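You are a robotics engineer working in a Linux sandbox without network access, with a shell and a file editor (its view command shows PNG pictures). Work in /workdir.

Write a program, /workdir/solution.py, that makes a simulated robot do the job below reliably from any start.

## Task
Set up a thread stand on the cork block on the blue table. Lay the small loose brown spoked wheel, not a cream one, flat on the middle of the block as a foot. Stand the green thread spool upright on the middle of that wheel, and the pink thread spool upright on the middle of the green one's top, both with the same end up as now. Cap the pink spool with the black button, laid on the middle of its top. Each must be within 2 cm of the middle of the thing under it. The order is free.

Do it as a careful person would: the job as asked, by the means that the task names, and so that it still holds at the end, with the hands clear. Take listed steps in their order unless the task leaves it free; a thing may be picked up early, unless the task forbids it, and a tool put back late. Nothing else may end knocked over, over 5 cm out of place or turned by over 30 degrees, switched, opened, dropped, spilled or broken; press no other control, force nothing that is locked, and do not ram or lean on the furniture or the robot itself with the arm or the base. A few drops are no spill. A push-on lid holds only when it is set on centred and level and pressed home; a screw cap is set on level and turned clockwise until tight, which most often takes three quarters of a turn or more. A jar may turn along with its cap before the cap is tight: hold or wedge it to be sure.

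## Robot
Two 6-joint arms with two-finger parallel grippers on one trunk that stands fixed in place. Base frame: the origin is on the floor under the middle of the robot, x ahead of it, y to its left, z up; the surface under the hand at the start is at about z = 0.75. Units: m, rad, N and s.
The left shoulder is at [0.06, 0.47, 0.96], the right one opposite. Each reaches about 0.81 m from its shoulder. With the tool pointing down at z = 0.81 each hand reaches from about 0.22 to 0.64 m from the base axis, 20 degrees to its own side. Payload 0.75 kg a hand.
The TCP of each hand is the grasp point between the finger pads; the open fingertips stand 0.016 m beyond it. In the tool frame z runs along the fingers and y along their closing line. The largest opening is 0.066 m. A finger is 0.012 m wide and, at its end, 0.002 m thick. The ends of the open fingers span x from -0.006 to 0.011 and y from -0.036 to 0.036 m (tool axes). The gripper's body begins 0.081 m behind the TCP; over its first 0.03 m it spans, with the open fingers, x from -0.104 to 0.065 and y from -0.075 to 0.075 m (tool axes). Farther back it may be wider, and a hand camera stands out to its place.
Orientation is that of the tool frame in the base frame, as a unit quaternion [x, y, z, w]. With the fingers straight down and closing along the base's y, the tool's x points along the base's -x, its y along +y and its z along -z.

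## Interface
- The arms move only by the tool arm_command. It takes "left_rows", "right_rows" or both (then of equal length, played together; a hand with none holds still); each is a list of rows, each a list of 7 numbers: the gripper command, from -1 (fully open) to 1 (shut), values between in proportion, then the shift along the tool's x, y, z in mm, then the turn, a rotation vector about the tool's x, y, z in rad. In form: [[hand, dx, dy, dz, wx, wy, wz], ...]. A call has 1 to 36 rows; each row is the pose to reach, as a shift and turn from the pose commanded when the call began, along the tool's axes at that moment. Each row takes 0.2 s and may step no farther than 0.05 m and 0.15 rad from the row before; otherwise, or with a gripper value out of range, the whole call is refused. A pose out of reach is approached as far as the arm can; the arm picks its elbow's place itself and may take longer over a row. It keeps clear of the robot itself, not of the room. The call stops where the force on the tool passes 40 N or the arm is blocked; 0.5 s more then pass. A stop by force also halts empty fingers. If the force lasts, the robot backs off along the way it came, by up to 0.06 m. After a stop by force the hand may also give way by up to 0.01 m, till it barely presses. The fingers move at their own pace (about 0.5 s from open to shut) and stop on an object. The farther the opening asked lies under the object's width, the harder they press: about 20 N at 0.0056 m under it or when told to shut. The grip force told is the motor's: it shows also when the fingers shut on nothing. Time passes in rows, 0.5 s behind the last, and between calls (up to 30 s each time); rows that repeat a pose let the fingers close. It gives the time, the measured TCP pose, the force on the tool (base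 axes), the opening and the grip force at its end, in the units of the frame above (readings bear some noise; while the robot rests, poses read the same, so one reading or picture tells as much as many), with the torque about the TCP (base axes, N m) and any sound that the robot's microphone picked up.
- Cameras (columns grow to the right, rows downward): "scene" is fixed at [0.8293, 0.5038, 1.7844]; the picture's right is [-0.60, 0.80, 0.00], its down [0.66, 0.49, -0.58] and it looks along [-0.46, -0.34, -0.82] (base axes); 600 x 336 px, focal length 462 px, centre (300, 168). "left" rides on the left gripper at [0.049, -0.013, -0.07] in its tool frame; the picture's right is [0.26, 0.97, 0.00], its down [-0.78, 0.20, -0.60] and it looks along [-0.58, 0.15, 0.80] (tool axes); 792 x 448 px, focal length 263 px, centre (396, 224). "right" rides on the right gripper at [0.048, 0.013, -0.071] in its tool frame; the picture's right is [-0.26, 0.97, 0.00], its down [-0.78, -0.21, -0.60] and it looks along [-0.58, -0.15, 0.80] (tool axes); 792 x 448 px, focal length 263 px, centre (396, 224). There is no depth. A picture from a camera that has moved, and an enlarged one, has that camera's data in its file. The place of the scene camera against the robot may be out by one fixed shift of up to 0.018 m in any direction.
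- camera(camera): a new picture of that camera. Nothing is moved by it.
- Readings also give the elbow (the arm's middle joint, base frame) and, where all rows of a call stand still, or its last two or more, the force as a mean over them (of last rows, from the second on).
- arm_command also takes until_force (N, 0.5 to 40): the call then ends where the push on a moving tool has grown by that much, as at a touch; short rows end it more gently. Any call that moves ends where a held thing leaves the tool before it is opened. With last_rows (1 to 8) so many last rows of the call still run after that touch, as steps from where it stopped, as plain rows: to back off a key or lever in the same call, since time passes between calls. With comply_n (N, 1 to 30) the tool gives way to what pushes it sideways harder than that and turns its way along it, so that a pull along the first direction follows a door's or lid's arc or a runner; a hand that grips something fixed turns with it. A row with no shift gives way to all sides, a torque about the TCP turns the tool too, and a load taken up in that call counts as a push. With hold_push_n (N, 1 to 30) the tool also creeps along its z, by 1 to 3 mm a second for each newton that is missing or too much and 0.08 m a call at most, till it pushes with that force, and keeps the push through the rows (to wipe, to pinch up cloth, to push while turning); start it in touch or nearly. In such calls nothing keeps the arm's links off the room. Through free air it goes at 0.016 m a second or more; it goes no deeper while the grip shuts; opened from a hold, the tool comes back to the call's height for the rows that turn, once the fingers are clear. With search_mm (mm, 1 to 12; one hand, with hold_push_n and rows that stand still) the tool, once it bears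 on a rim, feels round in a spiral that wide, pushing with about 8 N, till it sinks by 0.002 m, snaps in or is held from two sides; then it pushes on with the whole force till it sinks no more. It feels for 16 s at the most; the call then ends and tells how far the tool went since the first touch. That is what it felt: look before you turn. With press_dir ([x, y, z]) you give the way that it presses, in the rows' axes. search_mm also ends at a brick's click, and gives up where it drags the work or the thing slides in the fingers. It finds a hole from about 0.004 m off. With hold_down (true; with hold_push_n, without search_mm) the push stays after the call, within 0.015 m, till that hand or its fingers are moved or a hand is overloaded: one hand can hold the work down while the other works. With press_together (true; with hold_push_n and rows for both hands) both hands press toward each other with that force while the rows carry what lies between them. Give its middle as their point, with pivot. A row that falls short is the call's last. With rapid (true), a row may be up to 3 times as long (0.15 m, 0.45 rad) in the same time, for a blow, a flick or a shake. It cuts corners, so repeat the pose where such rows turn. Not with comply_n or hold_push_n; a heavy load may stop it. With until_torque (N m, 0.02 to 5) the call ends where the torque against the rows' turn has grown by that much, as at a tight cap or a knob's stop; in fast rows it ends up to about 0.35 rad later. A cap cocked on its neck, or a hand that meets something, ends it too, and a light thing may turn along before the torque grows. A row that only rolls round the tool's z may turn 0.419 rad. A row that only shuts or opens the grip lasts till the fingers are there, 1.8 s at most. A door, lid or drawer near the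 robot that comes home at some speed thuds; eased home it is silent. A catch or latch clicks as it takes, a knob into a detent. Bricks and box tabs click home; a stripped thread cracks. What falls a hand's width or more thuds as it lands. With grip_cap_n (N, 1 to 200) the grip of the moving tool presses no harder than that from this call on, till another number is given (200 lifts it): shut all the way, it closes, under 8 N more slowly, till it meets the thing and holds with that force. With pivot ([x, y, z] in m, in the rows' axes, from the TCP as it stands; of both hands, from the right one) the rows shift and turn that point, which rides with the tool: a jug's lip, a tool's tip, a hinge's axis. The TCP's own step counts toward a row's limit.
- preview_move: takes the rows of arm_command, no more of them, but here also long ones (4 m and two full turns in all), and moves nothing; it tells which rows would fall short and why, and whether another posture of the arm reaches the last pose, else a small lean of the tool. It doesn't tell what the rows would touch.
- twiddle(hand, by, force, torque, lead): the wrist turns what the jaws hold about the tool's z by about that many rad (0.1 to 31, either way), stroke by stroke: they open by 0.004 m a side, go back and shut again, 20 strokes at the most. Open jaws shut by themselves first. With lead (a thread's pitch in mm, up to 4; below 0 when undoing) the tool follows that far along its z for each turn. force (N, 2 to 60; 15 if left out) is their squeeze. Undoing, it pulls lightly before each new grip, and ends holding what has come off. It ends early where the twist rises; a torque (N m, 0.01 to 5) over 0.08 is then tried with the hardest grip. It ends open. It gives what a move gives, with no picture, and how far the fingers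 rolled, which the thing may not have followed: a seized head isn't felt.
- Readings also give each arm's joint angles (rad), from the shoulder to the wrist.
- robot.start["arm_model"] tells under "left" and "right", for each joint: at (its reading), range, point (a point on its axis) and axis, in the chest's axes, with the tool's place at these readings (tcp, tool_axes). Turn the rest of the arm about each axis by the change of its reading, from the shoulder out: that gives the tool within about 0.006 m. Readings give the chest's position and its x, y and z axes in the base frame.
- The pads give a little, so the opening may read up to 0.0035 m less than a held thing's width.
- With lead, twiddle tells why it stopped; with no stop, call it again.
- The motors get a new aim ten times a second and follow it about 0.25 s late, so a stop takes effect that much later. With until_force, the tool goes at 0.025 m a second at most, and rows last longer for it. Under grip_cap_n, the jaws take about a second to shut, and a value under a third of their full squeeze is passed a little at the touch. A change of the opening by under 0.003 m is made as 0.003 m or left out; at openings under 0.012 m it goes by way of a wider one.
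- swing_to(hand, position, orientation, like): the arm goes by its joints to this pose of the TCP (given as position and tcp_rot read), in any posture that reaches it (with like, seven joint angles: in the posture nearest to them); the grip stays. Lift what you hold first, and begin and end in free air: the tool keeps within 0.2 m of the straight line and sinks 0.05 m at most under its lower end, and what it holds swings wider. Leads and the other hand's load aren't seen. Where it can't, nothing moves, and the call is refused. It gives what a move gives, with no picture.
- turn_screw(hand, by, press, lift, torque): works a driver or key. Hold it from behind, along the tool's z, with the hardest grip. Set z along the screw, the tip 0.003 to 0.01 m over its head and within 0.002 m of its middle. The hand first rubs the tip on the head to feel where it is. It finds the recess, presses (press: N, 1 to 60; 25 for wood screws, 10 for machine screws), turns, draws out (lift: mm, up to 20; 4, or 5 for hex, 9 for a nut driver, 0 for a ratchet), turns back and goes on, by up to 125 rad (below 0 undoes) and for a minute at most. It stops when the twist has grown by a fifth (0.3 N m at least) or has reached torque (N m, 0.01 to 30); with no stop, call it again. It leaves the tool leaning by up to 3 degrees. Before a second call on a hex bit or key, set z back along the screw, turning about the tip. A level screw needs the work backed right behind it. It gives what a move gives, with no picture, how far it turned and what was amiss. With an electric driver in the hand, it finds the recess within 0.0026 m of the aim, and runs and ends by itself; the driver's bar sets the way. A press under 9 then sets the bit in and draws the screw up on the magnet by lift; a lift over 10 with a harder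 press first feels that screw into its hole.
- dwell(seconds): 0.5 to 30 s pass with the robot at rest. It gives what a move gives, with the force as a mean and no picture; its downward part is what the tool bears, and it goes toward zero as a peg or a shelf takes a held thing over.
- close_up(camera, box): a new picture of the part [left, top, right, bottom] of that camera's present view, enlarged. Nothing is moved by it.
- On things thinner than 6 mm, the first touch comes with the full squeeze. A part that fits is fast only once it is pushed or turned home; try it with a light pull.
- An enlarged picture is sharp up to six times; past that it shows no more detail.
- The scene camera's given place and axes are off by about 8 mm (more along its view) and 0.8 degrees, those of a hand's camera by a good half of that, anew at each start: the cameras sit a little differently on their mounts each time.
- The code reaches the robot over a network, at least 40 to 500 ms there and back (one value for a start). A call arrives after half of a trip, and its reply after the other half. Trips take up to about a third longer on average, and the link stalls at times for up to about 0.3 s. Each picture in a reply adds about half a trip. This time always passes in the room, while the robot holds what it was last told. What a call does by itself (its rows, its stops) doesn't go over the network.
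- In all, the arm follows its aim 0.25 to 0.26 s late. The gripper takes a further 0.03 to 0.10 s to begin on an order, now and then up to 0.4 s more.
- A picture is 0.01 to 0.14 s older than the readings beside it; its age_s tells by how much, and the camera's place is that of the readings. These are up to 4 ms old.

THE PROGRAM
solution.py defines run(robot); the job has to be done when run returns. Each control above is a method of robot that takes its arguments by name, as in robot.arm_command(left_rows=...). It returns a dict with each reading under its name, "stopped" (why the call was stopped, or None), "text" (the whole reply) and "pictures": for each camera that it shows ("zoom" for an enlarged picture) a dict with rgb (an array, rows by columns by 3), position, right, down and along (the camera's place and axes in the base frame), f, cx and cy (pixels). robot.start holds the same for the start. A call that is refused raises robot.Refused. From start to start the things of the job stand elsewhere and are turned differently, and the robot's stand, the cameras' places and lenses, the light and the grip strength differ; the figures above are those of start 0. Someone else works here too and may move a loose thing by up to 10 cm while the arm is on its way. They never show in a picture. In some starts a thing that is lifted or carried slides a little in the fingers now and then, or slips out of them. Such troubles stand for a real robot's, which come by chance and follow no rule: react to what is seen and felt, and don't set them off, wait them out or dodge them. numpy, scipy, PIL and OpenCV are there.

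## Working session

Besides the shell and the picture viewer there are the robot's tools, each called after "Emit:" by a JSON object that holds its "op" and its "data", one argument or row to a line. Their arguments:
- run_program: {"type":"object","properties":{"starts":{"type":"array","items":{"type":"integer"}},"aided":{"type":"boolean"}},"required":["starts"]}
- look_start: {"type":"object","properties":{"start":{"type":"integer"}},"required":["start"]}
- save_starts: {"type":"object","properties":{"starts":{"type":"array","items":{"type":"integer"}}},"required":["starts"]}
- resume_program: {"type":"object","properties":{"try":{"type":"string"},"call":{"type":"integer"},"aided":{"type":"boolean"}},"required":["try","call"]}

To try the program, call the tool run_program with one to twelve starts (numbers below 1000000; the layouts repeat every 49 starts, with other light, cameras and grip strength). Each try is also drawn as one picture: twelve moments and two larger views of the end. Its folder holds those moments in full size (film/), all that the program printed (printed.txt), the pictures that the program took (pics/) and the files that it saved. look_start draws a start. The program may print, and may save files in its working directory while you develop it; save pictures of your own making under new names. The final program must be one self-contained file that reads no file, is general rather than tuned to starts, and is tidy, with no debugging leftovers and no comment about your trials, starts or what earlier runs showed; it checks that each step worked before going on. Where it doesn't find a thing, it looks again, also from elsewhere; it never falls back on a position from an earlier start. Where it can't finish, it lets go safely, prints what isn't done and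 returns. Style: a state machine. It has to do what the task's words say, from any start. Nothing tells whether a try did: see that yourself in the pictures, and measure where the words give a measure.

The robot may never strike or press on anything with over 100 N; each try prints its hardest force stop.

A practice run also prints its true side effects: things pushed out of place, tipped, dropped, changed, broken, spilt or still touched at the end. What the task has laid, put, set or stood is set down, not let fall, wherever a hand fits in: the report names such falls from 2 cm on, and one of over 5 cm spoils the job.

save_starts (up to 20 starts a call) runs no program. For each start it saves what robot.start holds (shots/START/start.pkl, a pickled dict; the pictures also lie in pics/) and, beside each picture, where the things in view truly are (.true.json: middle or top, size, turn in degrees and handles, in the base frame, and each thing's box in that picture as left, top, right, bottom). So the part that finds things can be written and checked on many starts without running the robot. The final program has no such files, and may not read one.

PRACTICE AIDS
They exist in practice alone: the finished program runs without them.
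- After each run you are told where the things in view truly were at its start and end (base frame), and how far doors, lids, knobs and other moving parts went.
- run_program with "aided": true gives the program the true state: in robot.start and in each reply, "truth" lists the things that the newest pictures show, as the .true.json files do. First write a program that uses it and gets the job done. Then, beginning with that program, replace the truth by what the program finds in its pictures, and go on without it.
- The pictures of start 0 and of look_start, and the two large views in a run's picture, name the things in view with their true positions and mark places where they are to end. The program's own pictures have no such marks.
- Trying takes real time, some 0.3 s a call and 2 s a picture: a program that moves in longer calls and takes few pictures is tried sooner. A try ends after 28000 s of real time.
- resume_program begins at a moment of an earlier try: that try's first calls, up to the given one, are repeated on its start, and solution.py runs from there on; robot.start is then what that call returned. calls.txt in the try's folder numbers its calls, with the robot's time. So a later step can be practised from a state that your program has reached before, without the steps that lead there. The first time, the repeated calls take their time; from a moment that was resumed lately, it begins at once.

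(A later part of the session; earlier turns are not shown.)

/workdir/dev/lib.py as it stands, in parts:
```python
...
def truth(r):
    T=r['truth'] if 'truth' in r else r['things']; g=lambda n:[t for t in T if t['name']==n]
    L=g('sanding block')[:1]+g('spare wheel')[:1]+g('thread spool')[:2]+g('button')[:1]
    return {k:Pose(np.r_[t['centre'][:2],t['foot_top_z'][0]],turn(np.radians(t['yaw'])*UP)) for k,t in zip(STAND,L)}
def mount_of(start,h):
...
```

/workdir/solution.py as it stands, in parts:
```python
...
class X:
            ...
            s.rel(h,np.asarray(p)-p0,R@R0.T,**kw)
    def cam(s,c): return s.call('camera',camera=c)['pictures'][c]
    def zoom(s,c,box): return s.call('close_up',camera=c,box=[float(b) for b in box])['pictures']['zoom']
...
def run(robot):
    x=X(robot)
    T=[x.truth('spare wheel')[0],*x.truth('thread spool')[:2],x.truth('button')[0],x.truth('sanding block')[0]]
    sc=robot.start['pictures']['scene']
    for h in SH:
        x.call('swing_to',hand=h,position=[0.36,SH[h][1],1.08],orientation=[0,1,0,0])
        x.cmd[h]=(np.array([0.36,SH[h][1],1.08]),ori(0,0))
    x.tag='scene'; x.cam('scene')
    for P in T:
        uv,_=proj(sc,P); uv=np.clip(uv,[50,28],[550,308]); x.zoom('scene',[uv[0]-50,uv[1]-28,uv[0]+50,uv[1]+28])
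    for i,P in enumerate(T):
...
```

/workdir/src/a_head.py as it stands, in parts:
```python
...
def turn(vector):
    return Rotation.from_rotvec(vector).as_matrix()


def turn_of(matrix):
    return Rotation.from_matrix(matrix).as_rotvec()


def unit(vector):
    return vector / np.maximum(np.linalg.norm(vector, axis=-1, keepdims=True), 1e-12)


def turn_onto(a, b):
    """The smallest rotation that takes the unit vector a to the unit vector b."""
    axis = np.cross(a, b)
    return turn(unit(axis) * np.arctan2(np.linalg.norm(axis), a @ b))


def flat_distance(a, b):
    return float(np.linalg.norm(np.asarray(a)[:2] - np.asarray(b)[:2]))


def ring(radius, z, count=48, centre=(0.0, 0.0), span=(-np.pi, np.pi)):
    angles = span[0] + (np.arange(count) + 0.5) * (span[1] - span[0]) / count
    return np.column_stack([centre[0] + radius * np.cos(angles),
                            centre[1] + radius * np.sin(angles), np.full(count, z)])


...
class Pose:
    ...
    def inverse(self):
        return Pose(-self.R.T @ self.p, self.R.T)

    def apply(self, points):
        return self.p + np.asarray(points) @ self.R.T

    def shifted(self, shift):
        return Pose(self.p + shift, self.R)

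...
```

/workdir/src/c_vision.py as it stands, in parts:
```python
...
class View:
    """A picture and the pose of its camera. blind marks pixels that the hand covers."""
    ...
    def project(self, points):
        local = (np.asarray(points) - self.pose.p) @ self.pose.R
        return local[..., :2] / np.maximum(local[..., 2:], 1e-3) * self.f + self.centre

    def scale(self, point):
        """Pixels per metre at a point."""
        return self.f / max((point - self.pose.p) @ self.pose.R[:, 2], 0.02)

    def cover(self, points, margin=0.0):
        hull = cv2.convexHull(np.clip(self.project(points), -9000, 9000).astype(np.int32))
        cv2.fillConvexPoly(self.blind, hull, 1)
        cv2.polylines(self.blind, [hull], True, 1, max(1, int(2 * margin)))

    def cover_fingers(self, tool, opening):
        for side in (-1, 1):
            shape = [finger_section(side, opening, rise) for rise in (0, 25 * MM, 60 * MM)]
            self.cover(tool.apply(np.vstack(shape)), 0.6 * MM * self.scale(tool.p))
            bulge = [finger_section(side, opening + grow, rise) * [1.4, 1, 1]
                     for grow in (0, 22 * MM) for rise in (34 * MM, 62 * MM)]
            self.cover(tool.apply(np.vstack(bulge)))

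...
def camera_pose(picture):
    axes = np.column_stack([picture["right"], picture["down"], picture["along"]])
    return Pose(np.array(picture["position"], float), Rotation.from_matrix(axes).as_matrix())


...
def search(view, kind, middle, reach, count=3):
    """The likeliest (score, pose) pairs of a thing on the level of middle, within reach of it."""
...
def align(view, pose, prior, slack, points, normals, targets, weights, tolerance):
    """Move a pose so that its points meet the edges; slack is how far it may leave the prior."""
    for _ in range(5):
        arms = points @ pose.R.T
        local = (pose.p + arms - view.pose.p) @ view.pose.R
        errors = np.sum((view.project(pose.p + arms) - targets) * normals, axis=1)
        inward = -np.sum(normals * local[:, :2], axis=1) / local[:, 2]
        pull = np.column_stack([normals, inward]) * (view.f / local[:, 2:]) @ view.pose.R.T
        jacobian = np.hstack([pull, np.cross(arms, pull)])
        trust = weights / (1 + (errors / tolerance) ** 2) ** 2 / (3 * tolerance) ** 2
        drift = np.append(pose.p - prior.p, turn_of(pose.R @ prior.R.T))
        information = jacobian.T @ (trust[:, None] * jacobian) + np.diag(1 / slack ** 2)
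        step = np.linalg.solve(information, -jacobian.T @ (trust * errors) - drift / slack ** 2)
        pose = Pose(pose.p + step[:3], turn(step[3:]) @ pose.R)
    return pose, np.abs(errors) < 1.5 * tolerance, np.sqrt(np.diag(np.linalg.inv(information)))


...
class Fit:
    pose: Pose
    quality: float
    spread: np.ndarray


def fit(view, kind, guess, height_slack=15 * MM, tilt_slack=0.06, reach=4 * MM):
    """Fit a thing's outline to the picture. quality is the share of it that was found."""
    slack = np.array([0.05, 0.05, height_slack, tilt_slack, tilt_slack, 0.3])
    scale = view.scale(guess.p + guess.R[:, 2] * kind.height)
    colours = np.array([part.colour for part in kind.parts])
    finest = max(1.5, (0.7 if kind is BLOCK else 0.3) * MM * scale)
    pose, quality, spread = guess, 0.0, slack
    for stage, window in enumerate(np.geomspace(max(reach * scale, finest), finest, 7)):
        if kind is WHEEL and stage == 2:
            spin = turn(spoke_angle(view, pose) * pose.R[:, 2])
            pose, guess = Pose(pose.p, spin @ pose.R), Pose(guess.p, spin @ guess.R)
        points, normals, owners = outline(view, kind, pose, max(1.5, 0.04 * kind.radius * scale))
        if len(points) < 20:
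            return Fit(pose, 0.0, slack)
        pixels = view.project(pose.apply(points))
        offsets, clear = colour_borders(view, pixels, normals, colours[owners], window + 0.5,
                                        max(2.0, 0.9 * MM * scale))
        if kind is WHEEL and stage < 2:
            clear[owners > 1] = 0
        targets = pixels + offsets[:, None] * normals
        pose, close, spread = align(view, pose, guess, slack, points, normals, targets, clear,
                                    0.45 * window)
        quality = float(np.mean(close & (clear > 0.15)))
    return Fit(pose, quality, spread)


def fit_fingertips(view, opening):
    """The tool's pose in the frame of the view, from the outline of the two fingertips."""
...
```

View /workdir/view/m0.png

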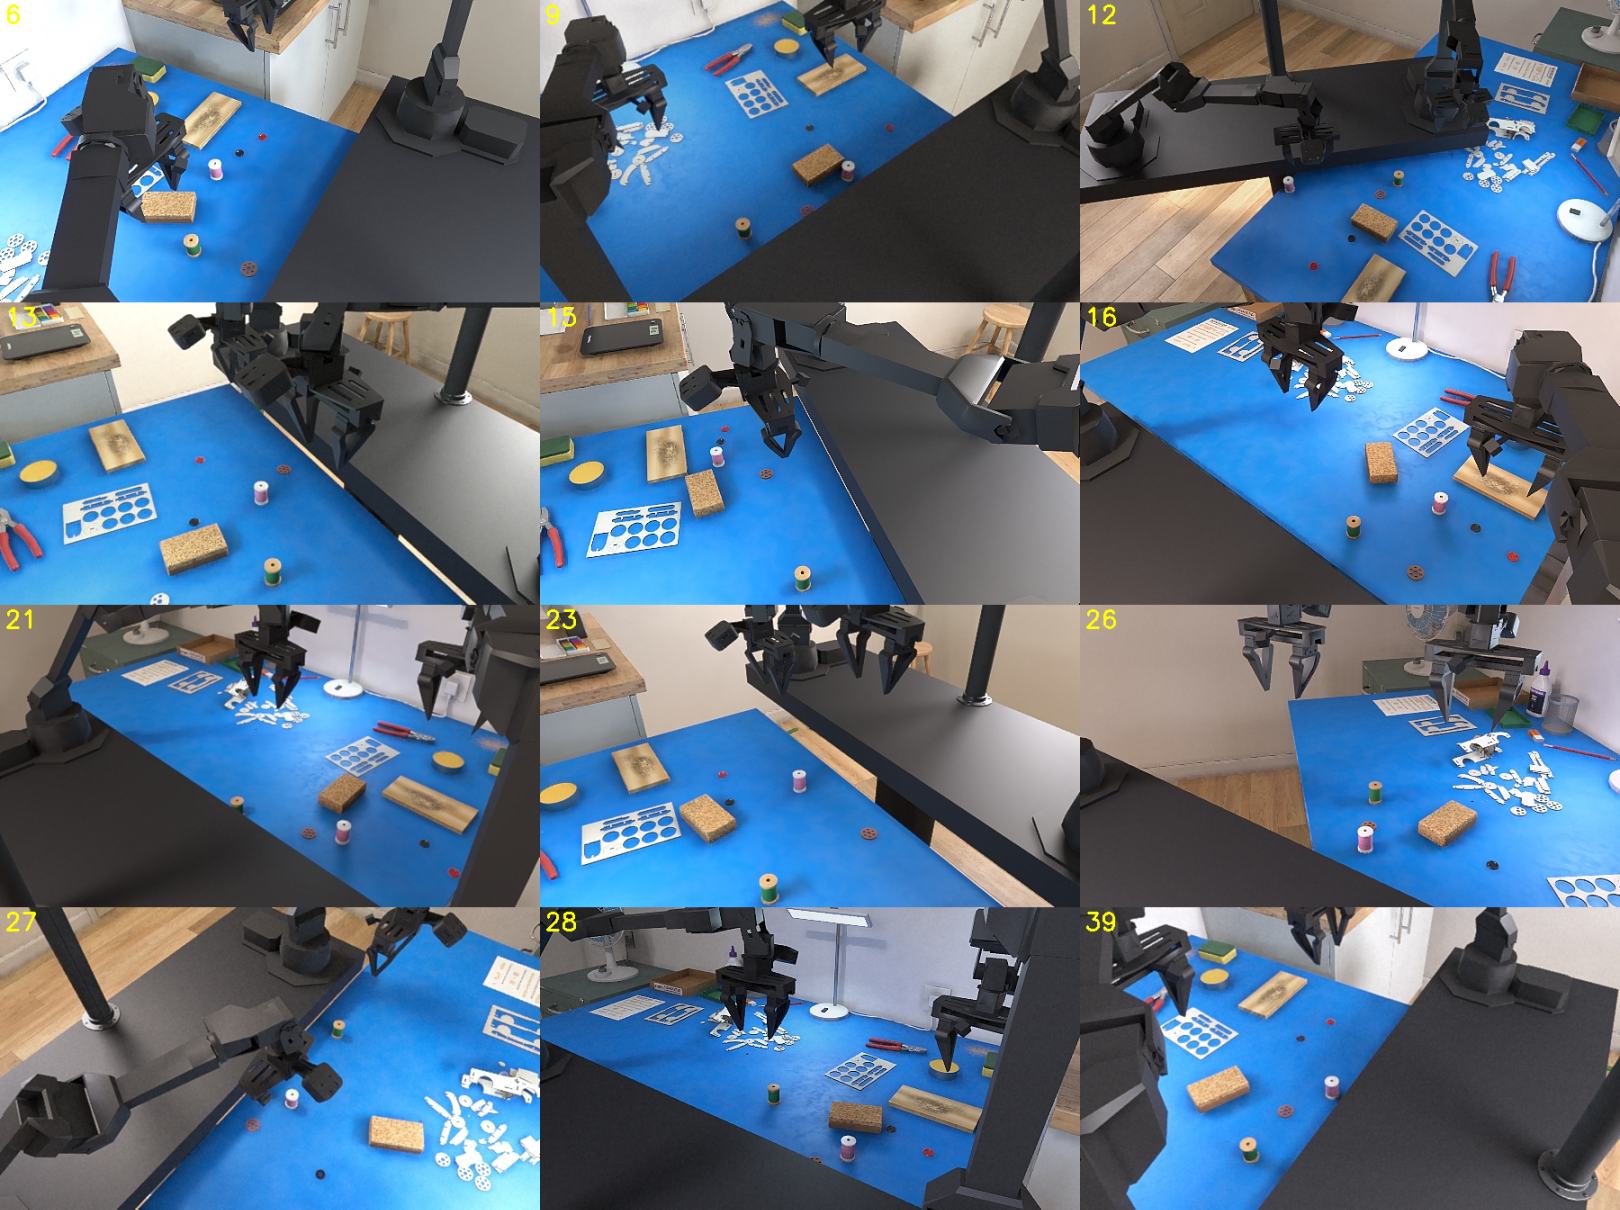

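```bash
cd /workdir && cat > src/d_arm.py <<'EOF'


# ----------------------------------------------------------------------------- the arms

class Trouble(Exception):
    """A step did not work out; the state machine recovers and tries again."""


JOINTS = [0, 1, 3, 4, 5, 6]
FAST, SLOW = 22 * MM, 4 * MM


def facing(heading, lean=0.0):
    """Tool axes: closing line level, fingers leaning from straight down toward the heading."""
    return turn(heading * UP) @ turn([0, -lean, 0]) @ np.diag([-1.0, 1.0, -1.0])


def between(a, b, share):
    return Pose(a.p + share * (b.p - a.p), turn(share * turn_of(b.R @ a.R.T)) @ a.R)


class Chain:
    """The kinematics of one arm."""

    def __init__(self, start, hand):
        model = start["arm_model"][hand]
        chest = Pose(np.array(start["chest position"]), np.array(start["chest axes"]).T)
        self.zero = np.array(model["at"])[JOINTS]
        self.limits = np.array(model["range"])[JOINTS].T
        self.points = chest.apply(np.array(model["point"])[JOINTS])
        self.axes = unit(np.array(model["axis"])[JOINTS] @ chest.R.T)
        axes = Rotation.from_matrix(np.array(model["tool_axes"]).T).as_matrix()
        self.tool = chest @ Pose(np.array(model["tcp"]), axes)
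        self.shoulder = self.points[1]

    def forward(self, joints):
        """The tool's pose and the Jacobian."""
        link, axes, points = Pose(np.zeros(3)), [], []
        turns = turn(self.axes * (joints - self.zero)[:, None])
        for axis, point, rotation in zip(self.axes, self.points, turns):
            axes.append(link.R @ axis)
            points.append(link.apply(point))
            link = link @ Pose(point - rotation @ point, rotation)
        tool = link @ self.tool
        return tool, np.hstack([np.cross(axes, tool.p - np.array(points)), axes]).T

    def solve(self, goal, joints, margin=0.0):
        """The joint angles near these that reach the goal, or None."""
        for _ in range(30):
            tool, jacobian = self.forward(joints)
            error = np.append(goal.p - tool.p, turn_of(goal.R @ tool.R.T))
            if np.abs(error).max() < 1e-5:
                room = np.minimum(joints - self.limits[0], self.limits[1] - joints)
                return joints if room.min() >= margin else None
            step = np.linalg.solve(jacobian.T @ jacobian + 1e-6 * np.eye(6), jacobian.T @ error)
            joints = joints + step * min(1.0, 0.4 / np.abs(step).max())
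        return None


class Friction:
    """How far each joint's command must lead it: a sag plus or minus a dead band, learnt on the way."""

    def __init__(self):
        self.band = np.array([[0, 3], [-11, 18], [2, 9], [0, 3], [-4, 5], [0, 3]]) * 1e-3
        self.size = np.array([1.5, 6, 4, 1.5, 2, 1.5]) * 1e-3
        self.doubt = self.size[:, None, None] ** 2 * np.eye(2)

    def lead(self, sense):
        return self.band[:, 0] + sense * self.band[:, 1]

    def forget(self, share):
        self.doubt += share * self.size[:, None, None] ** 2 * np.diag([1.0, 0.6])

    def learn(self, sense, lead):
        for j in np.flatnonzero(sense):
            row = np.array([1.0, sense[j]])
            gain = self.doubt[j] @ row / (row @ self.doubt[j] @ row + (0.3 * self.size[j]) ** 2)
            self.band[j] += gain * (lead[j] - row @ self.band[j])
            self.doubt[j] -= np.outer(gain, row @ self.doubt[j])
        self.band[:, 1] = np.maximum(self.band[:, 1], 1e-3)


class Arm:
    """One arm with its hand and camera.

    The readings miss the hand's true direction by some degrees. skew is the estimate of
    that error; pose and all goals include it.
    """

    def __init__(self, robot, hand):
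        self.robot, self.hand = robot, hand
        self.chain = Chain(robot.start, hand)
        self.friction = Friction()
        self.read(robot.start)
        self.command = self.reading
        self.grip = -1.0
        self.skew = np.eye(3)
        self.skew_doubt = 0.06 ** 2 * np.eye(3)
        self.mount = self.reading.inverse() @ camera_pose(robot.start["pictures"][hand])

    @property
    def pose(self):
        return Pose(self.reading.p, self.skew @ self.reading.R)

    def read(self, reply):
        axes = Rotation.from_quat(reply[f"{self.hand}_tcp_rot"]).as_matrix()
        self.reading = Pose(np.array(reply[f"{self.hand}_position"]), axes)
        self.opening = reply[f"{self.hand}_opening"]
        joints = np.array(reply[f"{self.hand}_joint angles"])[JOINTS]
        refined = self.chain.solve(self.reading, joints)
        self.joints = joints if refined is None else refined

    def play(self, poses):
        """Command these poses one after the other, with more between them where need be."""
        dense, last = [], self.command
        for pose in poses:
            size = max(np.linalg.norm(pose.p - last.p) / 0.045,
                       np.linalg.norm(turn_of(pose.R @ last.R.T)) / 0.14)
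            count = int(size) + 1
            dense += [between(last, pose, (i + 1) / count) for i in range(count)]
            last = pose
        for part in np.array_split(np.array(dense), (len(dense) + 35) // 36):
            steps = [self.command.inverse() @ pose for pose in part]
            rows = [[self.grip, *(step.p / MM).tolist(), *turn_of(step.R).tolist()] for step in steps]
            reply = self.robot.arm_command(**{f"{self.hand}_rows": rows})
            self.read(reply)
            self.command = part[-1]
            if reply["stopped"]:
                self.command = self.reading
                self.friction.forget(4.0)
                raise Trouble(f"the {self.hand} arm was stopped: {reply['stopped']}")

    def path(self, goal, pace):
        """Joint angles along the straight way to a goal, slow at both ends."""
        goal = Pose(goal.p, self.skew.T @ goal.R)
        length = max(np.linalg.norm(goal.p - self.reading.p),
                     0.2 * np.linalg.norm(turn_of(goal.R @ self.reading.R.T)))
        count = int(1.4 * length / pace) + 2
        path = [self.joints]
        for share in np.sin(np.pi / 2 * np.arange(1, count + 1) / count) ** 2:
            path.append(self.chain.solve(between(self.reading, goal, share), path[-1], 0.015))
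            if path[-1] is None:
                raise Trouble(f"the {self.hand} arm cannot reach {np.round(goal.p, 3)}")
        return np.array(path), length

    def move(self, goal, pace=FAST, touch=False):
        """Go straight to a goal, leading each joint by its friction, and slacken there."""
        path, length = self.path(goal, pace)
        senses = np.sign(np.diff(path, axis=0)) * (np.ptp(path, axis=0) > 8e-4)
        aims = [path[0] + self.friction.lead(0.7 * senses[0])]
        aims += [joints + self.friction.lead(sense) for joints, sense in zip(path[1:], senses)]
        aims += [aims[-1], aims[-1], path[-1] + self.friction.lead(0.0)]
        self.play([self.chain.forward(aim)[0] for aim in aims])
        self.friction.forget(0.02 + 4 * length)
        self.skew_doubt += (0.1 * length) ** 2 * np.eye(3)
        if not touch:
            self.friction.learn(senses[-1], aims[-2] - self.joints)

    def settle(self, goal, tolerance, pace=SLOW):
        """Move to a goal, and correct until the reading is within the tolerance."""
        for _ in range(5):
            self.move(goal, pace)
            if np.linalg.norm(goal.p - self.reading.p) < tolerance:
                return

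    def set_opening(self, opening, rows=3):
        self.grip = float(np.clip(1 - 2 * opening / FULL_OPENING, -1, 1))
        self.play([self.command] * rows)

    def view(self):
        picture = self.robot.camera(camera=self.hand)["pictures"][self.hand]
        return self.framed(picture)

    def close_up(self, point, span):
        """An enlarged view that is about span metres high around a point."""
        plain = View(self.robot.start["pictures"][self.hand], self.pose @ self.mount)
        half = plain.size / 2 * np.clip(span * plain.scale(point) / plain.size[1], 0.25, 1.0)
        middle = np.clip(plain.project(point), half, plain.size - half)
        box = np.append(middle - half, middle + half).tolist()
        return self.framed(self.robot.close_up(camera=self.hand, box=box)["pictures"]["zoom"])

    def framed(self, picture):
        view = View(picture, self.pose @ self.mount)
        view.cover_fingers(self.pose, self.opening)
        return view

    def calibrate(self, picture):
        """Correct the camera's place on the hand by the open fingertips in a picture of it."""
        tips = fit_fingertips(View(picture, self.mount), self.opening)
        if tips.quality > 0.6:
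            self.mount = tips.pose.inverse() @ self.mount
        return tips.quality > 0.6


class Track:
    """Where a resting thing is for one arm. A Kalman filter that also refines the arm's skew."""

    def __init__(self, arm, pose):
        self.arm, self.pose, self.seen_from = arm, pose, arm.reading.p
        self.doubt = np.diag([0.05] * 3 + [0.0] * 3) ** 2
        self.doubt[3:, 3:] = arm.skew_doubt

    def update(self, seen):
        arm = self.arm
        travel = np.linalg.norm(arm.reading.p - self.seen_from)
        self.doubt += np.diag([0.025 * travel + 0.2 * MM] * 3 + [0.1 * travel] * 3) ** 2
        rows = np.zeros((5, 6))
        rows[:3, :3] = np.eye(3)
        rows[:3, 3:] = np.cross(np.eye(3), seen.pose.p - arm.reading.p)
        rows[3:, 3:5] = -np.eye(2)
        tilt = turn_of(turn_onto(UP, seen.pose.R[:, 2]))
        surprise = np.append(seen.pose.p - self.pose.p, tilt[:2])
        noise = seen.doubt[:5, :5] + np.diag([0.3 * MM] * 3 + [0.008] * 2) ** 2
        gain = self.doubt @ rows.T @ np.linalg.inv(rows @ self.doubt @ rows.T + noise)
        change = gain @ surprise
        self.doubt -= gain @ rows @ self.doubt
        self.pose = Pose(self.pose.p + change[:3], turn_onto(seen.pose.R[:, 2], UP) @ seen.pose.R)
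        self.seen_from = arm.reading.p
        arm.skew = turn(change[3:]) @ arm.skew
        arm.skew_doubt = self.doubt[3:, 3:].copy()
EOF
python - <<'EOF'
s=open('/workdir/src/c_vision.py').read()
s=s.replace("return pose, np.abs(errors) < 1.5 * tolerance, np.sqrt(np.diag(np.linalg.inv(information)))","return pose, np.abs(errors) < 1.5 * tolerance, np.linalg.inv(information)")
s=s.replace("    spread: np.ndarray","    doubt: np.ndarray").replace("pose, quality, spread = guess, 0.0, slack","pose = guess").replace("Fit(pose, 0.0, slack)","Fit(pose, 0.0, np.diag(slack ** 2))").replace("spread","doubt")
s=s.replace("        quality = float(np.mean(close & (clear > 0.15)))\n    return Fit(pose, quality, doubt)","    return Fit(pose, float(np.mean(close & (clear > 0.15))), doubt)")
open('/workdir/src/c_vision.py','w').write(s)
EOF
cat > dev/hooks.py <<'EOF'


# ---- development hooks (not part of the final program)
import pickle
LOG = {'fits': [], 'moves': [], 'calls': [], 'crops': [], 'extra': []}
TAG = ['']
np.set_printoptions(precision=1, suppress=True, linewidth=200)


def _pack(view):
    return dict(png=cv2.imencode('.png', view.rgb)[1], f=view.f, c=view.centre, p=view.pose.p, R=view.pose.R,
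                blind=cv2.imencode('.png', view.blind)[1])


_fit = fit
def fit(view, kind, guess, *a, **k):
    out = _fit(view, kind, guess, *a, **k)
    if not hasattr(view, 'packed'):
        view.packed = _pack(view) if view.size[0] < 1000 else dict(f=view.f)
    LOG['fits'].append(dict(tag=TAG[0], view=view.packed, kind=kind.name, guess=(guess.p, guess.R), a=a, k=k,
                            pose=(out.pose.p, out.pose.R), q=out.quality, doubt=out.doubt))
    return out


_move = Arm.move
def _logged_move(self, goal, pace=FAST, touch=False):
    before = dict(q=self.joints.copy(), p=self.reading.p, band=self.friction.band.copy())
    path, length = self.path(goal, pace)
    _move(self, goal, pace, touch)
    LOG['moves'].append(dict(before, hand=self.hand, tag=TAG[0], goal=goal.p, qg=path[-1], qe=self.joints.copy(), pe=self.reading.p,
                             pace=pace, touch=touch, length=length, sense=np.sign(path[-1] - path[-2]) * (np.ptp(path, axis=0) > 8e-4)))
Arm.move = _logged_move


class Spy:
    def __init__(self, robot):
        self._robot, self.start, self.Refused = robot, robot.start, robot.Refused
        self.last = robot.start
        self.truth = robot.start.get('truth')
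        LOG['start'] = {k: v for k, v in robot.start.items() if k != 'pictures'}

    def __getattr__(self, name):
        def call(**kw):
            r = getattr(self._robot, name)(**kw)
            if 'left_position' in r: self.last = r
            if r.get('truth'): self.truth = r['truth']
            LOG['calls'].append((TAG[0], name, kw, {k: v for k, v in r.items() if k != 'pictures'}))
            return r
        return call


_run = run
def run(robot):
    try:
        _run(Spy(robot))
    finally:
        pickle.dump(LOG, open('log.pkl', 'wb'))
EOF
cat > dev/exp4.py <<'EOF'


def truth_of(T):
    g=lambda n:[t for t in T if t['name']==n]
    L=g('sanding block')[:1]+g('spare wheel')[:1]+g('thread spool')[:2]+g('button')[:1]
    return {k:Pose(np.r_[t['centre'][:2],t['foot_top_z'][0]],turn(np.radians(t['yaw'])*UP)) for k,t in zip(STAND,L)}

def grip_pose(kind,place,R):
    if kind.height>0.01:
        return Pose(place+29*MM*UP-R@np.array([2.5*MM,0,TIP_Z-5*MM]),R)
    lean=np.arcsin(-R[2,0]); out=unit(-R[:,0]*[1,1,0])
    corner=R@np.array([TIP_X+np.sign(lean)*TIP_HALF_WIDTH,0,TIP_Z])
    ahead=np.interp(abs(lean),[0,0.25,0.52],[5*MM,4*MM,1.2*MM])*np.sign(lean)
    return Pose(place-ahead*out-corner,R)

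def run(robot):
    T=truth_of(robot.start['truth'])
    arms={h:Arm(robot,h) for h in('left','right')}
    sc=robot.start['pictures']['scene']
    TAG[0]='mosaic'
    tiles=[[robot.close_up(camera='scene',box=[200*i,112*j,200*i+200,112*j+112])['pictures']['zoom']['rgb'] for i in range(3)] for j in range(3)]
    cv2.imwrite('mosaic.png',np.vstack([np.hstack(r) for r in tiles])[:,:,::-1])
    for h,a in arms.items():
        print('calib',a.calibrate(robot.start['pictures'][h]),a.mount.p*1000)
    park=lambda a:a.move(Pose(np.r_[0.33,a.chain.shoulder[1],1.02],facing(0)))
    for a in arms.values():
        TAG[0]='park'; a.move(a.pose.shifted(UP*max(0.01,1.02-a.pose.p[2]))); park(a)
    last=None; top=0.80; support=BLOCK; stack={BLOCK:T[BLOCK]}
    for kind in STAND[1:]:
        B=T[BLOCK].p; P=T[kind].p
        a=min(arms.values(),key=lambda a:max(flat_distance(a.chain.shoulder,B),flat_distance(a.chain.shoulder,P)))
        if last and last is not a: park(last)
        last=a; S=a.chain.shoulder
        r=max(flat_distance(S,B),flat_distance(S,P))
        lean=float(np.clip(np.arcsin(np.clip((r-0.54)/0.2,0,1)),0.12,0.6))
        az=lambda p:np.arctan2(p[1]-S[1],p[0]-S[0])
        R=facing(az(P),lean); print(kind.name,a.hand,'r %.3f lean %.0f'%(r,np.degrees(lean)))
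        a.grip=-1.0
        g=grip_pose(kind,P,R); cruise=max(0.88,top+0.05)
        TAG[0]='hover '+kind.name
        a.move(g.shifted(-R[:,2]*(cruise-g.p[2])/np.cos(lean)))
        v=a.view(); c=search(v,kind,P,0.13); print(' search',[(round(s,2),(p.p-P)*1000) for s,p in c])
        f=fit(v,kind,c[0][1]); f=fit(a.close_up(f.pose.p+UP*kind.height/2,0.09),kind,f.pose,reach=2*MM)
        tr=Track(a,f.pose); tr.update(f)
        rep=lambda f,tr,P:print('  ',TAG[0],'q%.2f'%f.quality,'seen',(f.pose.p-P)*1000,'tilt',np.degrees(f.pose.R[:2,2]),'track',(tr.pose.p-P)*1000,'skew',np.degrees(turn_of(a.skew)),'sd',np.degrees(np.sqrt(np.diag(a.skew_doubt))))
        rep(f,tr,P)
        a.grip=1-2*(2*kind.radius+14*MM)/FULL_OPENING
        for d,pace in ((0.06,12*MM),(0.03 if kind.height>0.01 else 0.015,8*MM),(0.004,SLOW)):
            TAG[0]='look %s %d'%(kind.name,d*1000)
            goal=grip_pose(kind,tr.pose.p,R).shifted(-R[:,2]*d)
            a.move(goal,pace); print('   move err',(a.pose.p-goal.p)*1000)
            f=fit(a.close_up(tr.pose.p+UP*kind.height/2,0.07),kind,tr.pose,height_slack=8*MM); tr.update(f); rep(f,tr,P)
        thin=kind.height<0.01
        goal=grip_pose(kind,tr.pose.p,R); TAG[0]='down '+kind.name
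        a.move(goal.shifted(-UP*2.5*MM*thin),SLOW,touch=thin); print('   down err',(a.pose.p-goal.p)*1000)
        f=fit(a.close_up(tr.pose.p+UP*kind.height/2,0.07),kind,tr.pose,height_slack=8*MM); rep(f,tr,P)
        print('   rel to wanted',(grip_pose(kind,f.pose.p,a.pose.R).p-a.pose.p)*1000)
        held=a.pose.inverse()@f.pose
        TAG[0]='grip '+kind.name; a.set_opening(0,5); print('   opening',a.opening*1000,robot.last[a.hand+'_finger_force'],'shift',(a.pose.p-goal.p)*1000)
        def inhand():
            g=a.pose@held
            f=fit(a.close_up(g.p+UP*kind.height/2,0.07),kind,g,height_slack=5*MM,tilt_slack=0.1); h=a.pose.inverse()@f.pose
            print('  ',TAG[0],'held q%.2f'%f.quality,h.p*1000,'tilt',np.degrees(f.pose.R[:2,2]),'open',a.opening*1000); return h
        held=inhand()
        TAG[0]='lift '+kind.name; a.move(a.pose.shifted(UP*0.025),8*MM); held=inhand()
        TAG[0]='carry '+kind.name
        a.move(a.pose.shifted(UP*(top+0.03-(a.pose@held).p[2])))
        Rp=facing(az(B),lean); out=unit(-Rp[:,0]*[1,1,0])
        def over(p,gap,off=0):
            Rg=turn_onto((Rp@held.R)[:,2],UP)@Rp
            return Pose(p+UP*gap+out*off-Rg@held.p,Rg)
        a.move(over(stack[support].p+UP*support.height,max(0.035,top+0.03-stack[support].p[2]-support.height),max(0,0.025-0.035*np.sin(lean))))
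        held=inhand()
        def masked(v):
            v.cover((a.pose@held).apply(np.vstack([ring(kind.radius,0),ring(kind.radius,kind.height)])),1.0*MM*v.scale(a.pose.p)); return v
        v=masked(a.view()); S0=stack[support].p
        if support is BLOCK:
            c=search(v,BLOCK,S0,0.05); print(' search',[(round(s,2),(p.p-S0)*1000) for s,p in c]); f=fit(v,BLOCK,c[0][1],reach=8*MM)
        else:
            fb=fit(v,BLOCK,stack[BLOCK],reach=8*MM); print('   block q%.2f'%fb.quality,(fb.pose.p-T[BLOCK].p)*1000)
            g=fb.pose@stack[BLOCK].inverse()@stack[support]
            f=fit(masked(a.close_up(g.p+UP*support.height,0.07)),support,g,height_slack=2*MM,tilt_slack=0.02)
        ts=Track(a,f.pose); ts.update(f); rep(f,ts,S0)
        for gap in (0.012,0.004):
            TAG[0]='over %s %d'%(kind.name,gap*1000)
            goal=over(ts.pose.p+UP*support.height,gap); a.move(goal,SLOW*1.5); print('   move err',(a.pose.p-goal.p)*1000)
            held=inhand()
            f=fit(masked(a.view() if support is BLOCK else a.close_up(ts.pose.p+UP*support.height,0.07)),support,ts.pose,height_slack=2*MM,tilt_slack=0.02,reach=2*MM); rep(f,ts,S0)
            if f.quality>0.6 and support is BLOCK: ts.update(f)
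        TAG[0]='set '+kind.name
        goal=over(ts.pose.p+UP*support.height,0.7*MM*thin); a.move(goal,SLOW,touch=True); print('   move err',(a.pose.p-goal.p)*1000)
        held=inhand(); placed=a.pose@held
        a.set_opening(2*kind.radius+14*MM,4); held=inhand()
        TAG[0]='retreat '+kind.name
        a.move(a.pose.shifted(-a.pose.R[:,2]*0.04),8*MM)
        a.grip=-1.0
        a.move(a.pose.shifted(-a.pose.R[:,2]*0.02-out*0.015))
        v=a.view(); fb=fit(v,BLOCK,ts.pose if support is BLOCK else stack[BLOCK],reach=8*MM)
        f=fit(a.close_up(placed.p+UP*kind.height/2,0.08),kind,placed,height_slack=5*MM)
        print('   inspect block q%.2f thing q%.2f'%(fb.quality,f.quality),(fb.pose.inverse()@f.pose).p*1000,np.degrees((fb.pose.inverse()@f.pose).R[:2,2]))
        stack={BLOCK:fb.pose,kind:f.pose}; support=kind; top=max(0.8,f.pose.p[2]+kind.height)
        a.move(a.pose.shifted(UP*max(0.005,top+0.06-a.pose.p[2])))
    park(last)
EOF
cat src/[a-d]*.py dev/exp4.py dev/hooks.py > solution.py && python -c "import solution"
```

```text
(no output)
```

Emit:
{"op": "run_program", "data": {
  "starts": [0],
  "aided": true
}}

```text
start 0: the program ran to its end; ended at 222 s after 153 calls; force stops 0; side effects: none; picture: runs/007_start0/film.png
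truly, at the start (base frame, m): spare wheel middle [0.261, 0.147, 0.751], turned -171.0 degrees; sanding block middle [0.471, 0.17, 0.765], turned -50.0 degrees; thread spool middle [0.461, 0.349, 0.771], turned -74.0 degrees; thread spool middle [0.418, 0.07, 0.771], turned 6.0 degrees; button middle [0.417, -0.029, 0.752], turned -81.0 degrees; front bumper middle [0.543, 0.327, 0.751], turned -12.0 degrees; rear bumper middle [0.567, 0.36, 0.751], turned -49.0 degrees; side panel middle [0.635, 0.44, 0.807], turned 18.0 degrees; hub disc middle [0.586, 0.383, 0.751], turned -25.0 degrees; hub disc middle [0.594, 0.322, 0.751], turned -132.0 degrees; dashboard middle [0.616, 0.391, 0.751], turned -109.0 degrees; axle bar middle [0.583, 0.28, 0.751], turned -80.0 degrees; windscreen frame middle [0.635, 0.469, 0.789], turned 108.0 degrees; nose panel middle [0.612, 0.29, 0.751], turned -101.0 degrees; console rib middle [0.64, 0.39, 0.751], turned -99.0 degrees; button middle [0.4, -0.096, 0.752], turned -90.0 degrees
truly, at the end (base frame, m): spare wheel middle [0.484, 0.15, 0.781], turned -147.0 degrees; sanding block middle [0.471, 0.17, 0.765], turned -50.0 degrees; thread spool middle [0.486, 0.149, 0.804], turned -92.0 degrees; thread spool middle [0.485, 0.146, 0.847], turned 21.0 degrees; button middle [0.486, 0.144, 0.87], turned -62.0 degrees; kitchen scale tare button middle [0.534, -0.685, 0.909], slid to -0.0 (shut 0.0, open 0.002); kitchen scale middle [0.62, -0.63, 0.899], turned -90.0 degrees; side panel middle [0.635, 0.44, 0.807], turned 18.0 degrees; front bumper middle [0.543, 0.327, 0.751], turned -12.0 degrees; rear bumper middle [0.567, 0.36, 0.751], turned -49.0 degrees; hub disc middle [0.586, 0.383, 0.751], turned -25.0 degrees; wood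 chip middle [0.528, 0.274, 0.751], turned -102.0 degrees; dashboard middle [0.616, 0.391, 0.751], turned -109.0 degrees; display base middle [0.555, -0.255, 0.756], turned -90.0 degrees; hub disc middle [0.594, 0.322, 0.751], turned -132.0 degrees; console rib middle [0.64, 0.39, 0.751], turned -99.0 degrees
truly, parts that move: kitchen scale tare button slides from 0 (shut) to 2 (open) mm: -0 at the start, -0 to -0 on the way, -0 at the end
d q0.99 [ 4.8  0.4 38.4] tilt [0.2 0. ] open 23.8
   over pink spool 4 q0.77 seen [-4.   0.1 -0.8] tilt [-0.2  0.1] track [-5.4 -2.5 -0.7] skew [ 3.3 -3.1  3.4] sd [0.5 0.5 3.5]
   move err [ 0.8 -1.1  1.8]
   set pink spool held q0.99 [ 4.7  0.4 38.4] tilt [0.1 0.2] open 23.8
   set pink spool held q0.96 [ 5.1  0.4 41. ] tilt [-0.3  0.3] open 41.8
   inspect block q0.64 thing q0.96 [-11.8   4.8  74.3] [-0.2 -0.1]
black button left r 0.614 lean 22
 search [(0.56, array([ 7.5, 12.5,  0. ])), (0.23, array([ 0. , 12.5,  0. ])), (0.22, array([5., 5., 0.]))]
   hover black button q0.85 seen [ 8.7 10.  -3.9] tilt [ 2.2 -2.6] track [12.1  6.3 -4.8] skew [ 2.4 -3.9  3.5] sd [0.9 0.9 3.6]
   move err [ 0.4  1.5 -1.6]
   look black button 60 q0.87 seen [10.4  5.9 -0.4] tilt [ 1.1 -2.7] track [11.4  3.8 -0.9] skew [ 1.1 -4.3  3.1] sd [0.8 0.8 3.1]
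   move err [ 2.2  1.1 -0.2]
   look black button 15 q0.91 seen [7.7 4.  1. ] tilt [ 1.  -1.5] track [8.  3.3 0.2] skew [ 0.5 -4.4  0.6] sd [0.6 0.6 2.5]
   move err [ 0.6 -0.3  0.1]
   look black button 4 q0.88 seen [6.9 4.8 0.5] tilt [ 1.1 -1.1] track [ 7.6  4.1 -0.1] skew [ 0.4 -4.6 -0.5] sd [0.5 0.5 2.3]
   down err [ 1.3 -1.2  3. ]
   down black button q0.89 seen [6.8 5.4 1.6] tilt [ 0.6 -2.7] track [ 7.6  4.1 -0.1] skew [ 0.4 -4.6 -0.5] sd [0.5 0.5 2.3]
   rel to wanted [-2.2  2.4 -1.3]
   opening 20.6 19.6 shift [ 1.6 -2.   2.7]
   grip black button held q0.92 [ 9.9  0.2 17.4] tilt [ 1.2 -1.8] open 20.6
   lift black button held q0.83 [ 9.9  0.2 17.4] tilt [ 1.6 -2. ] open 20.6
   carry black button held q0.98 [12.1 -0.4 13.6] tilt [-3.4  3. ] open 20.6
   block q0.28 [ 10.3 -11.7   2.7]
   carry black button q0.83 seen [ 2.1 -3.4 -2. ] tilt [-1.   2.5] track [ 0.7  0.5 -1.5] skew [ 2.5 -3.9 -0.6] sd [0.6 0.6 2.6]
   move err [ 1.3 -1.5  4.3]
   over black button 12 held q0.98 [12.  -0.4 13.7] tilt [-0.4  0.7] open 20.6
   over black button 12 q0.96 seen [ 1.4  0.4 -1.3] tilt [-1.  1.] track [ 0.7  0.5 -1.5] skew [ 2.5 -3.9 -0.6] sd [0.6 0.6 2.6]
   move err [-0.4 -1.1  1.3]
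   over black button 4 held q0.98 [12.1 -0.4 13.6] tilt [-0.3  0. ] open 20.6
   over black button 4 q0.95 seen [ 1.   0.9 -1.3] tilt [-1.  1.] track [ 0.7  0.5 -1.5] skew [ 2.5 -3.9 -0.6] sd [0.6 0.6 2.6]
   move err [ 0.2 -0.2  1.3]
   set black button held q0.99 [12.1 -0.4 13.6] tilt [-0.2  0.2] open 20.6
   set black button held q0.92 [12.2 -0.8 13.9] tilt [-1.2  0.8] open 34.5
   inspect block q0.67 thing q0.91 [-13.6   5.9 121.7] [0.5 0.2]
```

```bash
cd /workdir && head -100 runs/007_start0/printed.txt | cut -c1-170
```

```text
calib True [ 43.9 -14.2 -75.7]
calib True [ 44.6   8.4 -66.5]
brown wheel left r 0.509 lean 7
 search [(0.61, array([-7.5,  0. ,  0. ]))]
   hover brown wheel q1.00 seen [-8.3  0.1  0.1] tilt [3.1 1.7] track [-1.7  3.8 -0.5] skew [ 1.6 -2.9 -0. ] sd [1.  1.  4.1]
   move err [-0.2  2.4 -0.5]
   look brown wheel 60 q1.00 seen [1.  5.3 0.9] tilt [ 0.  -0.2] track [1.2 5.2 0.9] skew [ 1.6 -3.2 -0.7] sd [0.6 0.6 3.7]
   move err [ 1.9 -1.5  0.7]
   look brown wheel 15 q1.00 seen [2.5 5.6 1.4] tilt [-0.5 -0.2] track [2.3 5.5 1.4] skew [ 1.6 -3.   0.6] sd [0.5 0.5 3.4]
   move err [0.1 0.5 0.7]
   look brown wheel 4 q1.00 seen [2.8 6.  1.3] tilt [-0.5 -0.4] track [2.6 5.9 1.3] skew [ 1.5 -2.9  0.6] sd [0.4 0.4 3.4]
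   down err [0.4 0.4 1. ]
   down brown wheel q1.00 seen [3.  5.8 1.7] tilt [-0.3 -0.2] track [2.6 5.9 1.3] skew [ 1.5 -2.9  0.6] sd [0.4 0.4 3.4]
   rel to wanted [ 0.  -0.4 -0.6]
   opening 29.6 20.3 shift [2.2 0.5 0.7]
   grip brown wheel held q1.00 [ 4.2  0.1 17. ] tilt [-0.2 -0.5] open 29.6
   lift brown wheel held q0.95 [ 4.1  0.2 17.2] tilt [-0.  -0.6] open 29.6
   carry brown wheel held q0.60 [ 4.3 -0.  17.8] tilt [-3.3  2.9] open 29.6
 search [(0.45, array([ 13., -15.,   0.])), (0.36, array([-22.,  20.,   0.])), (0.24, array([-36., -22.,   0.]))]
   carry brown wheel q0.85 seen [ 14.7 -15.9   1.3] tilt [-0.7  0.7] track [ 14.1 -15.3   1.1] skew [ 1.8 -2.6  0.6] sd [1.2 1.2 3.7]
   move err [-1.4 -1.1  0.1]
   over brown wheel 12 held q0.36 [ 4.3 -0.1 17.8] tilt [0.3 0.4] open 29.6
   over brown wheel 12 q0.59 seen [ 14.2 -15.    0.8] tilt [-0.1  0.2] track [ 14.1 -15.3   1.1] skew [ 1.8 -2.6  0.6] sd [1.2 1.2 3.7]
   move err [-0.9 -0.4  0.1]
   over brown wheel 4 held q0.54 [ 4.2  0.1 17.4] tilt [-1.9 -0.2] open 29.6
   over brown wheel 4 q0.60 seen [ 14.2 -14.6   0.3] tilt [-0.1  0.2] track [ 14.1 -15.3   1.1] skew [ 1.8 -2.6  0.6] sd [1.2 1.2 3.7]
   move err [-0.4 -2.4  1.9]
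   set brown wheel held q0.93 [ 4.   0.2 17.2] tilt [ 3.8 -0.6] open 29.6
   set brown wheel held q0.92 [ 4.3  0.1 19.8] tilt [-0.1  1.8] open 44.4
   inspect block q0.57 thing q0.07 [-3.6 -1.3 31.3] [-3.9 -2.5]
green spool left r 0.509 lean 7
 search [(0.5, array([ 2.5, -2.5,  0. ])), (0.12, array([0. , 7.5, 0. ]))]
   hover green spool q0.77 seen [ 1.7 -2.8  0.7] tilt [-1.2  2.2] track [-0.9  1.9  0.3] skew [ 3.8 -1.5  0.5] sd [0.5 0.5 3.8]
   move err [ 1.5 -1.4  2.9]
   look green spool 60 q0.70 seen [0.3 3.2 1.2] tilt [-0.2 -0.1] track [0.  3.3 1. ] skew [ 3.8 -1.4  2.7] sd [0.4 0.4 3.5]
   move err [-0.5  0.5  1. ]
   look green spool 30 q0.66 seen [0.8 4.1 1.2] tilt [-0.2 -0.2] track [0.6 4.  1.1] skew [ 3.7 -1.3  2.9] sd [0.3 0.3 3.5]
   move err [-0.5  0.8 -1.4]
   look green spool 4 q0.73 seen [0.7 4.5 0.9] tilt [-0.1 -0.4] track [0.6 4.4 0.9] skew [ 3.6 -1.2  3.3] sd [0.3 0.3 3.4]
   down err [-0.7 -0.6 -0.6]
   down green spool q0.74 seen [0.6 4.6 1. ] tilt [-0.1 -0.3] track [0.6 4.4 0.9] skew [ 3.6 -1.2  3.3] sd [0.3 0.3 3.4]
   rel to wanted [0.8 0.9 0.7]
   opening 24.1 20.3 shift [-0.1 -0.9 -0.5]
   grip green spool held q0.72 [ 5.5  0.6 39. ] tilt [-0.3 -0.5] open 24.1
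   lift green spool held q0.73 [ 5.5  0.6 39.1] tilt [-0.2 -0.6] open 24.1
   carry green spool held q0.91 [ 5.6  0.6 39. ] tilt [-0.2 -0.5] open 24.1
   block q0.70 [ 12.3 -16.5   2.3]
   carry green spool q0.07 seen [-2.9 -0.7  0.3] tilt [ 4.4 -0.6] track [ 0.8 -1.2 -0.9] skew [ 3.2 -3.6  3.4] sd [0.9 0.9 3.7]
   move err [ 0.4 -0.7 -0.3]
   over green spool 12 held q0.93 [ 5.6  0.6 38.9] tilt [-0.  -0.1] open 24.1
   over green spool 12 q0.87 seen [-1.4 -0.5 -1.5] tilt [ 0. -0.] track [ 0.8 -1.2 -0.9] skew [ 3.2 -3.6  3.4] sd [0.9 0.9 3.7]
   move err [ 0.4 -0.5 -0.3]
   over green spool 4 held q0.95 [ 5.6  0.6 38.9] tilt [-0.2  0. ] open 24.1
   over green spool 4 q0.68 seen [-1.6 -0.2 -1.2] tilt [-0.1 -0.1] track [ 0.8 -1.2 -0.9] skew [ 3.2 -3.6  3.4] sd [0.9 0.9 3.7]
   move err [-0.8  0.1  0.3]
   set green spool held q0.93 [ 5.6  0.6 38.9] tilt [0. 0.] open 24.1
   set green spool held q0.85 [ 6.1  0.5 39.8] tilt [-1.1  0.3] open 42.0
   inspect block q0.65 thing q0.67 [-10.6   2.1  31.8] [0.  0.4]
pink spool left r 0.537 lean 7
 search [(0.73, array([2.5, 5. , 0. ])), (0.13, array([ 0., -5.,  0.])), (0.12, array([ 5., 15.,  0.]))]
   hover pink spool q0.96 seen [1.6 5.5 2.1] tilt [-0.3 -0.2] track [0.9 5.1 2. ] skew [ 3.  -3.4  3.4] sd [0.4 0.4 3.7]
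   move err [-0.1 -1.9 -0.4]
   look pink spool 60 q0.96 seen [1.4 5.1 2.2] tilt [-0.1 -0.1] track [1.2 5.  2.2] skew [ 3.  -3.3  3.4] sd [0.3 0.3 3.6]
   move err [1.7 0.5 0.9]
   look pink spool 30 q0.97 seen [1.9 5.4 2. ] tilt [-0.1 -0.3] track [1.7 5.2 2. ] skew [ 2.9 -3.2  3.8] sd [0.3 0.3 3.5]
   move err [ 1.4 -0.8  2.5]
   look pink spool 4 q0.95 seen [1.8 4.5 2.1] tilt [-0.1 -0. ] track [1.8 4.6 2.1] skew [ 2.8 -3.2  3.5] sd [0.3 0.3 3.4]
   down err [-0.7  0.8 -1.4]
   down pink spool q0.96 seen [2.1 5.1 2.1] tilt [-0.1 -0.1] track [1.8 4.6 2.1] skew [ 2.8 -3.2  3.5] sd [0.3 0.3 3.4]
   rel to wanted [ 1.1 -0.3  1.4]
   opening 23.8 19.9 shift [-0.7  0.7 -1.4]
   grip pink spool held q0.99 [ 4.8  0.4 38.4] tilt [-0.6 -0.4] open 23.8
   lift pink spool held q0.99 [ 4.8  0.4 38.3] tilt [-0.2 -0.9] open 23.8
   carry pink spool held q0.99 [ 4.8  0.4 38.4] tilt [-0.1  0.2] open 23.8
   block q0.68 [  8.7 -13.2   3. ]
   carry pink spool q0.76 seen [-5.1 -3.5 -0.8] tilt [-0.2  0.6] track [-5.4 -2.5 -0.7] skew [ 3.3 -3.1  3.4] sd [0.5 0.4 3.5]
   move err [-0.  -1.  -0.9]
   over pink spool 12 held q0.99 [ 4.8  0.4 38.4] tilt [-0.2  0. ] open 23.8
   over pink spool 12 q0.75 seen [-3.  -1.1 -0.7] tilt [-0.4  0.3] track [-5.4 -2.5 -0.7] skew [ 3.3 -3.1  3.4] sd [0.5 0.5 3.5]
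   move err [-0.8 -0.1  0. ]
   over pink spool 4 held q0.99 [ 4.8  0.4 38.4] tilt [0.2 0. ] open 23.8
   over pink spool 4 q0.77 seen [-4.   0.1 -0.8] tilt [-0.2  0.1] track [-5.4 -2.5 -0.7] skew [ 3.3 -3.1  3.4] sd [0.5 0.5 3.5]
   move err [ 0.8 -1.1  1.8]
   set pink spool held q0.99 [ 4.7  0.4 38.4] tilt [0.1 0.2] open 23.8
   set pink spool held q0.96 [ 5.1  0.4 41. ] tilt [-0.3  0.3] open 41.8
   inspect block q0.64 thing q0.96 [-11.8   4.8  74.3] [-0.2 -0.1]
black button left r 0.614 lean 22
 search [(0.56, array([ 7.5, 12.5,  0. ])), (0.23, array([ 0. , 12.5,  0. ])), (0.22, array([5., 5., 0.]))]
   hover black button q0.85 seen [ 8.7 10.  -3.9] tilt [ 2.2 -2.6] track [12.1  6.3 -4.8] skew [ 2.4 -3.9  3.5] sd [0.9 0.9 3.6]
   move err [ 0.4  1.5 -1.6]
   look black button 60 q0.87 seen [10.4  5.9 -0.4] tilt [ 1.1 -2.7] track [11.4  3.8 -0.9] skew [ 1.1 -4.3  3.1] sd [0.8 0.8 3.1]
   move err [ 2.2  1.1 -0.2]
   look black button 15 q0.91 seen [7.7 4.  1. ] tilt [ 1.  -1.5] track [8.  3.3 0.2] skew [ 0.5 -4.4  0.6] sd [0.6 0.6 2.5]
   move err [ 0.6 -0.3  0.1]
   look black button 4 q0.88 seen [6.9 4.8 0.5] tilt [ 1.1 -1.1] track [ 7.6  4.1 -0.1] skew [ 0.4 -4.6 -0.5] sd [0.5 0.5 2.3]
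   down err [ 1.3 -1.2  3. ]
   down black button q0.89 seen [6.8 5.4 1.6] tilt [ 0.6 -2.7] track [ 7.6  4.1 -0.1] skew [ 0.4 -4.6 -0.5] sd [0.5 0.5 2.3]
   rel to wanted [-2.2  2.4 -1.3]
   opening 20.6 19.6 shift [ 1.6 -2.   2.7]
   grip black button held q0.92 [ 9.9  0.2 17.4] tilt [ 1.2 -1.8] open 20.6
```

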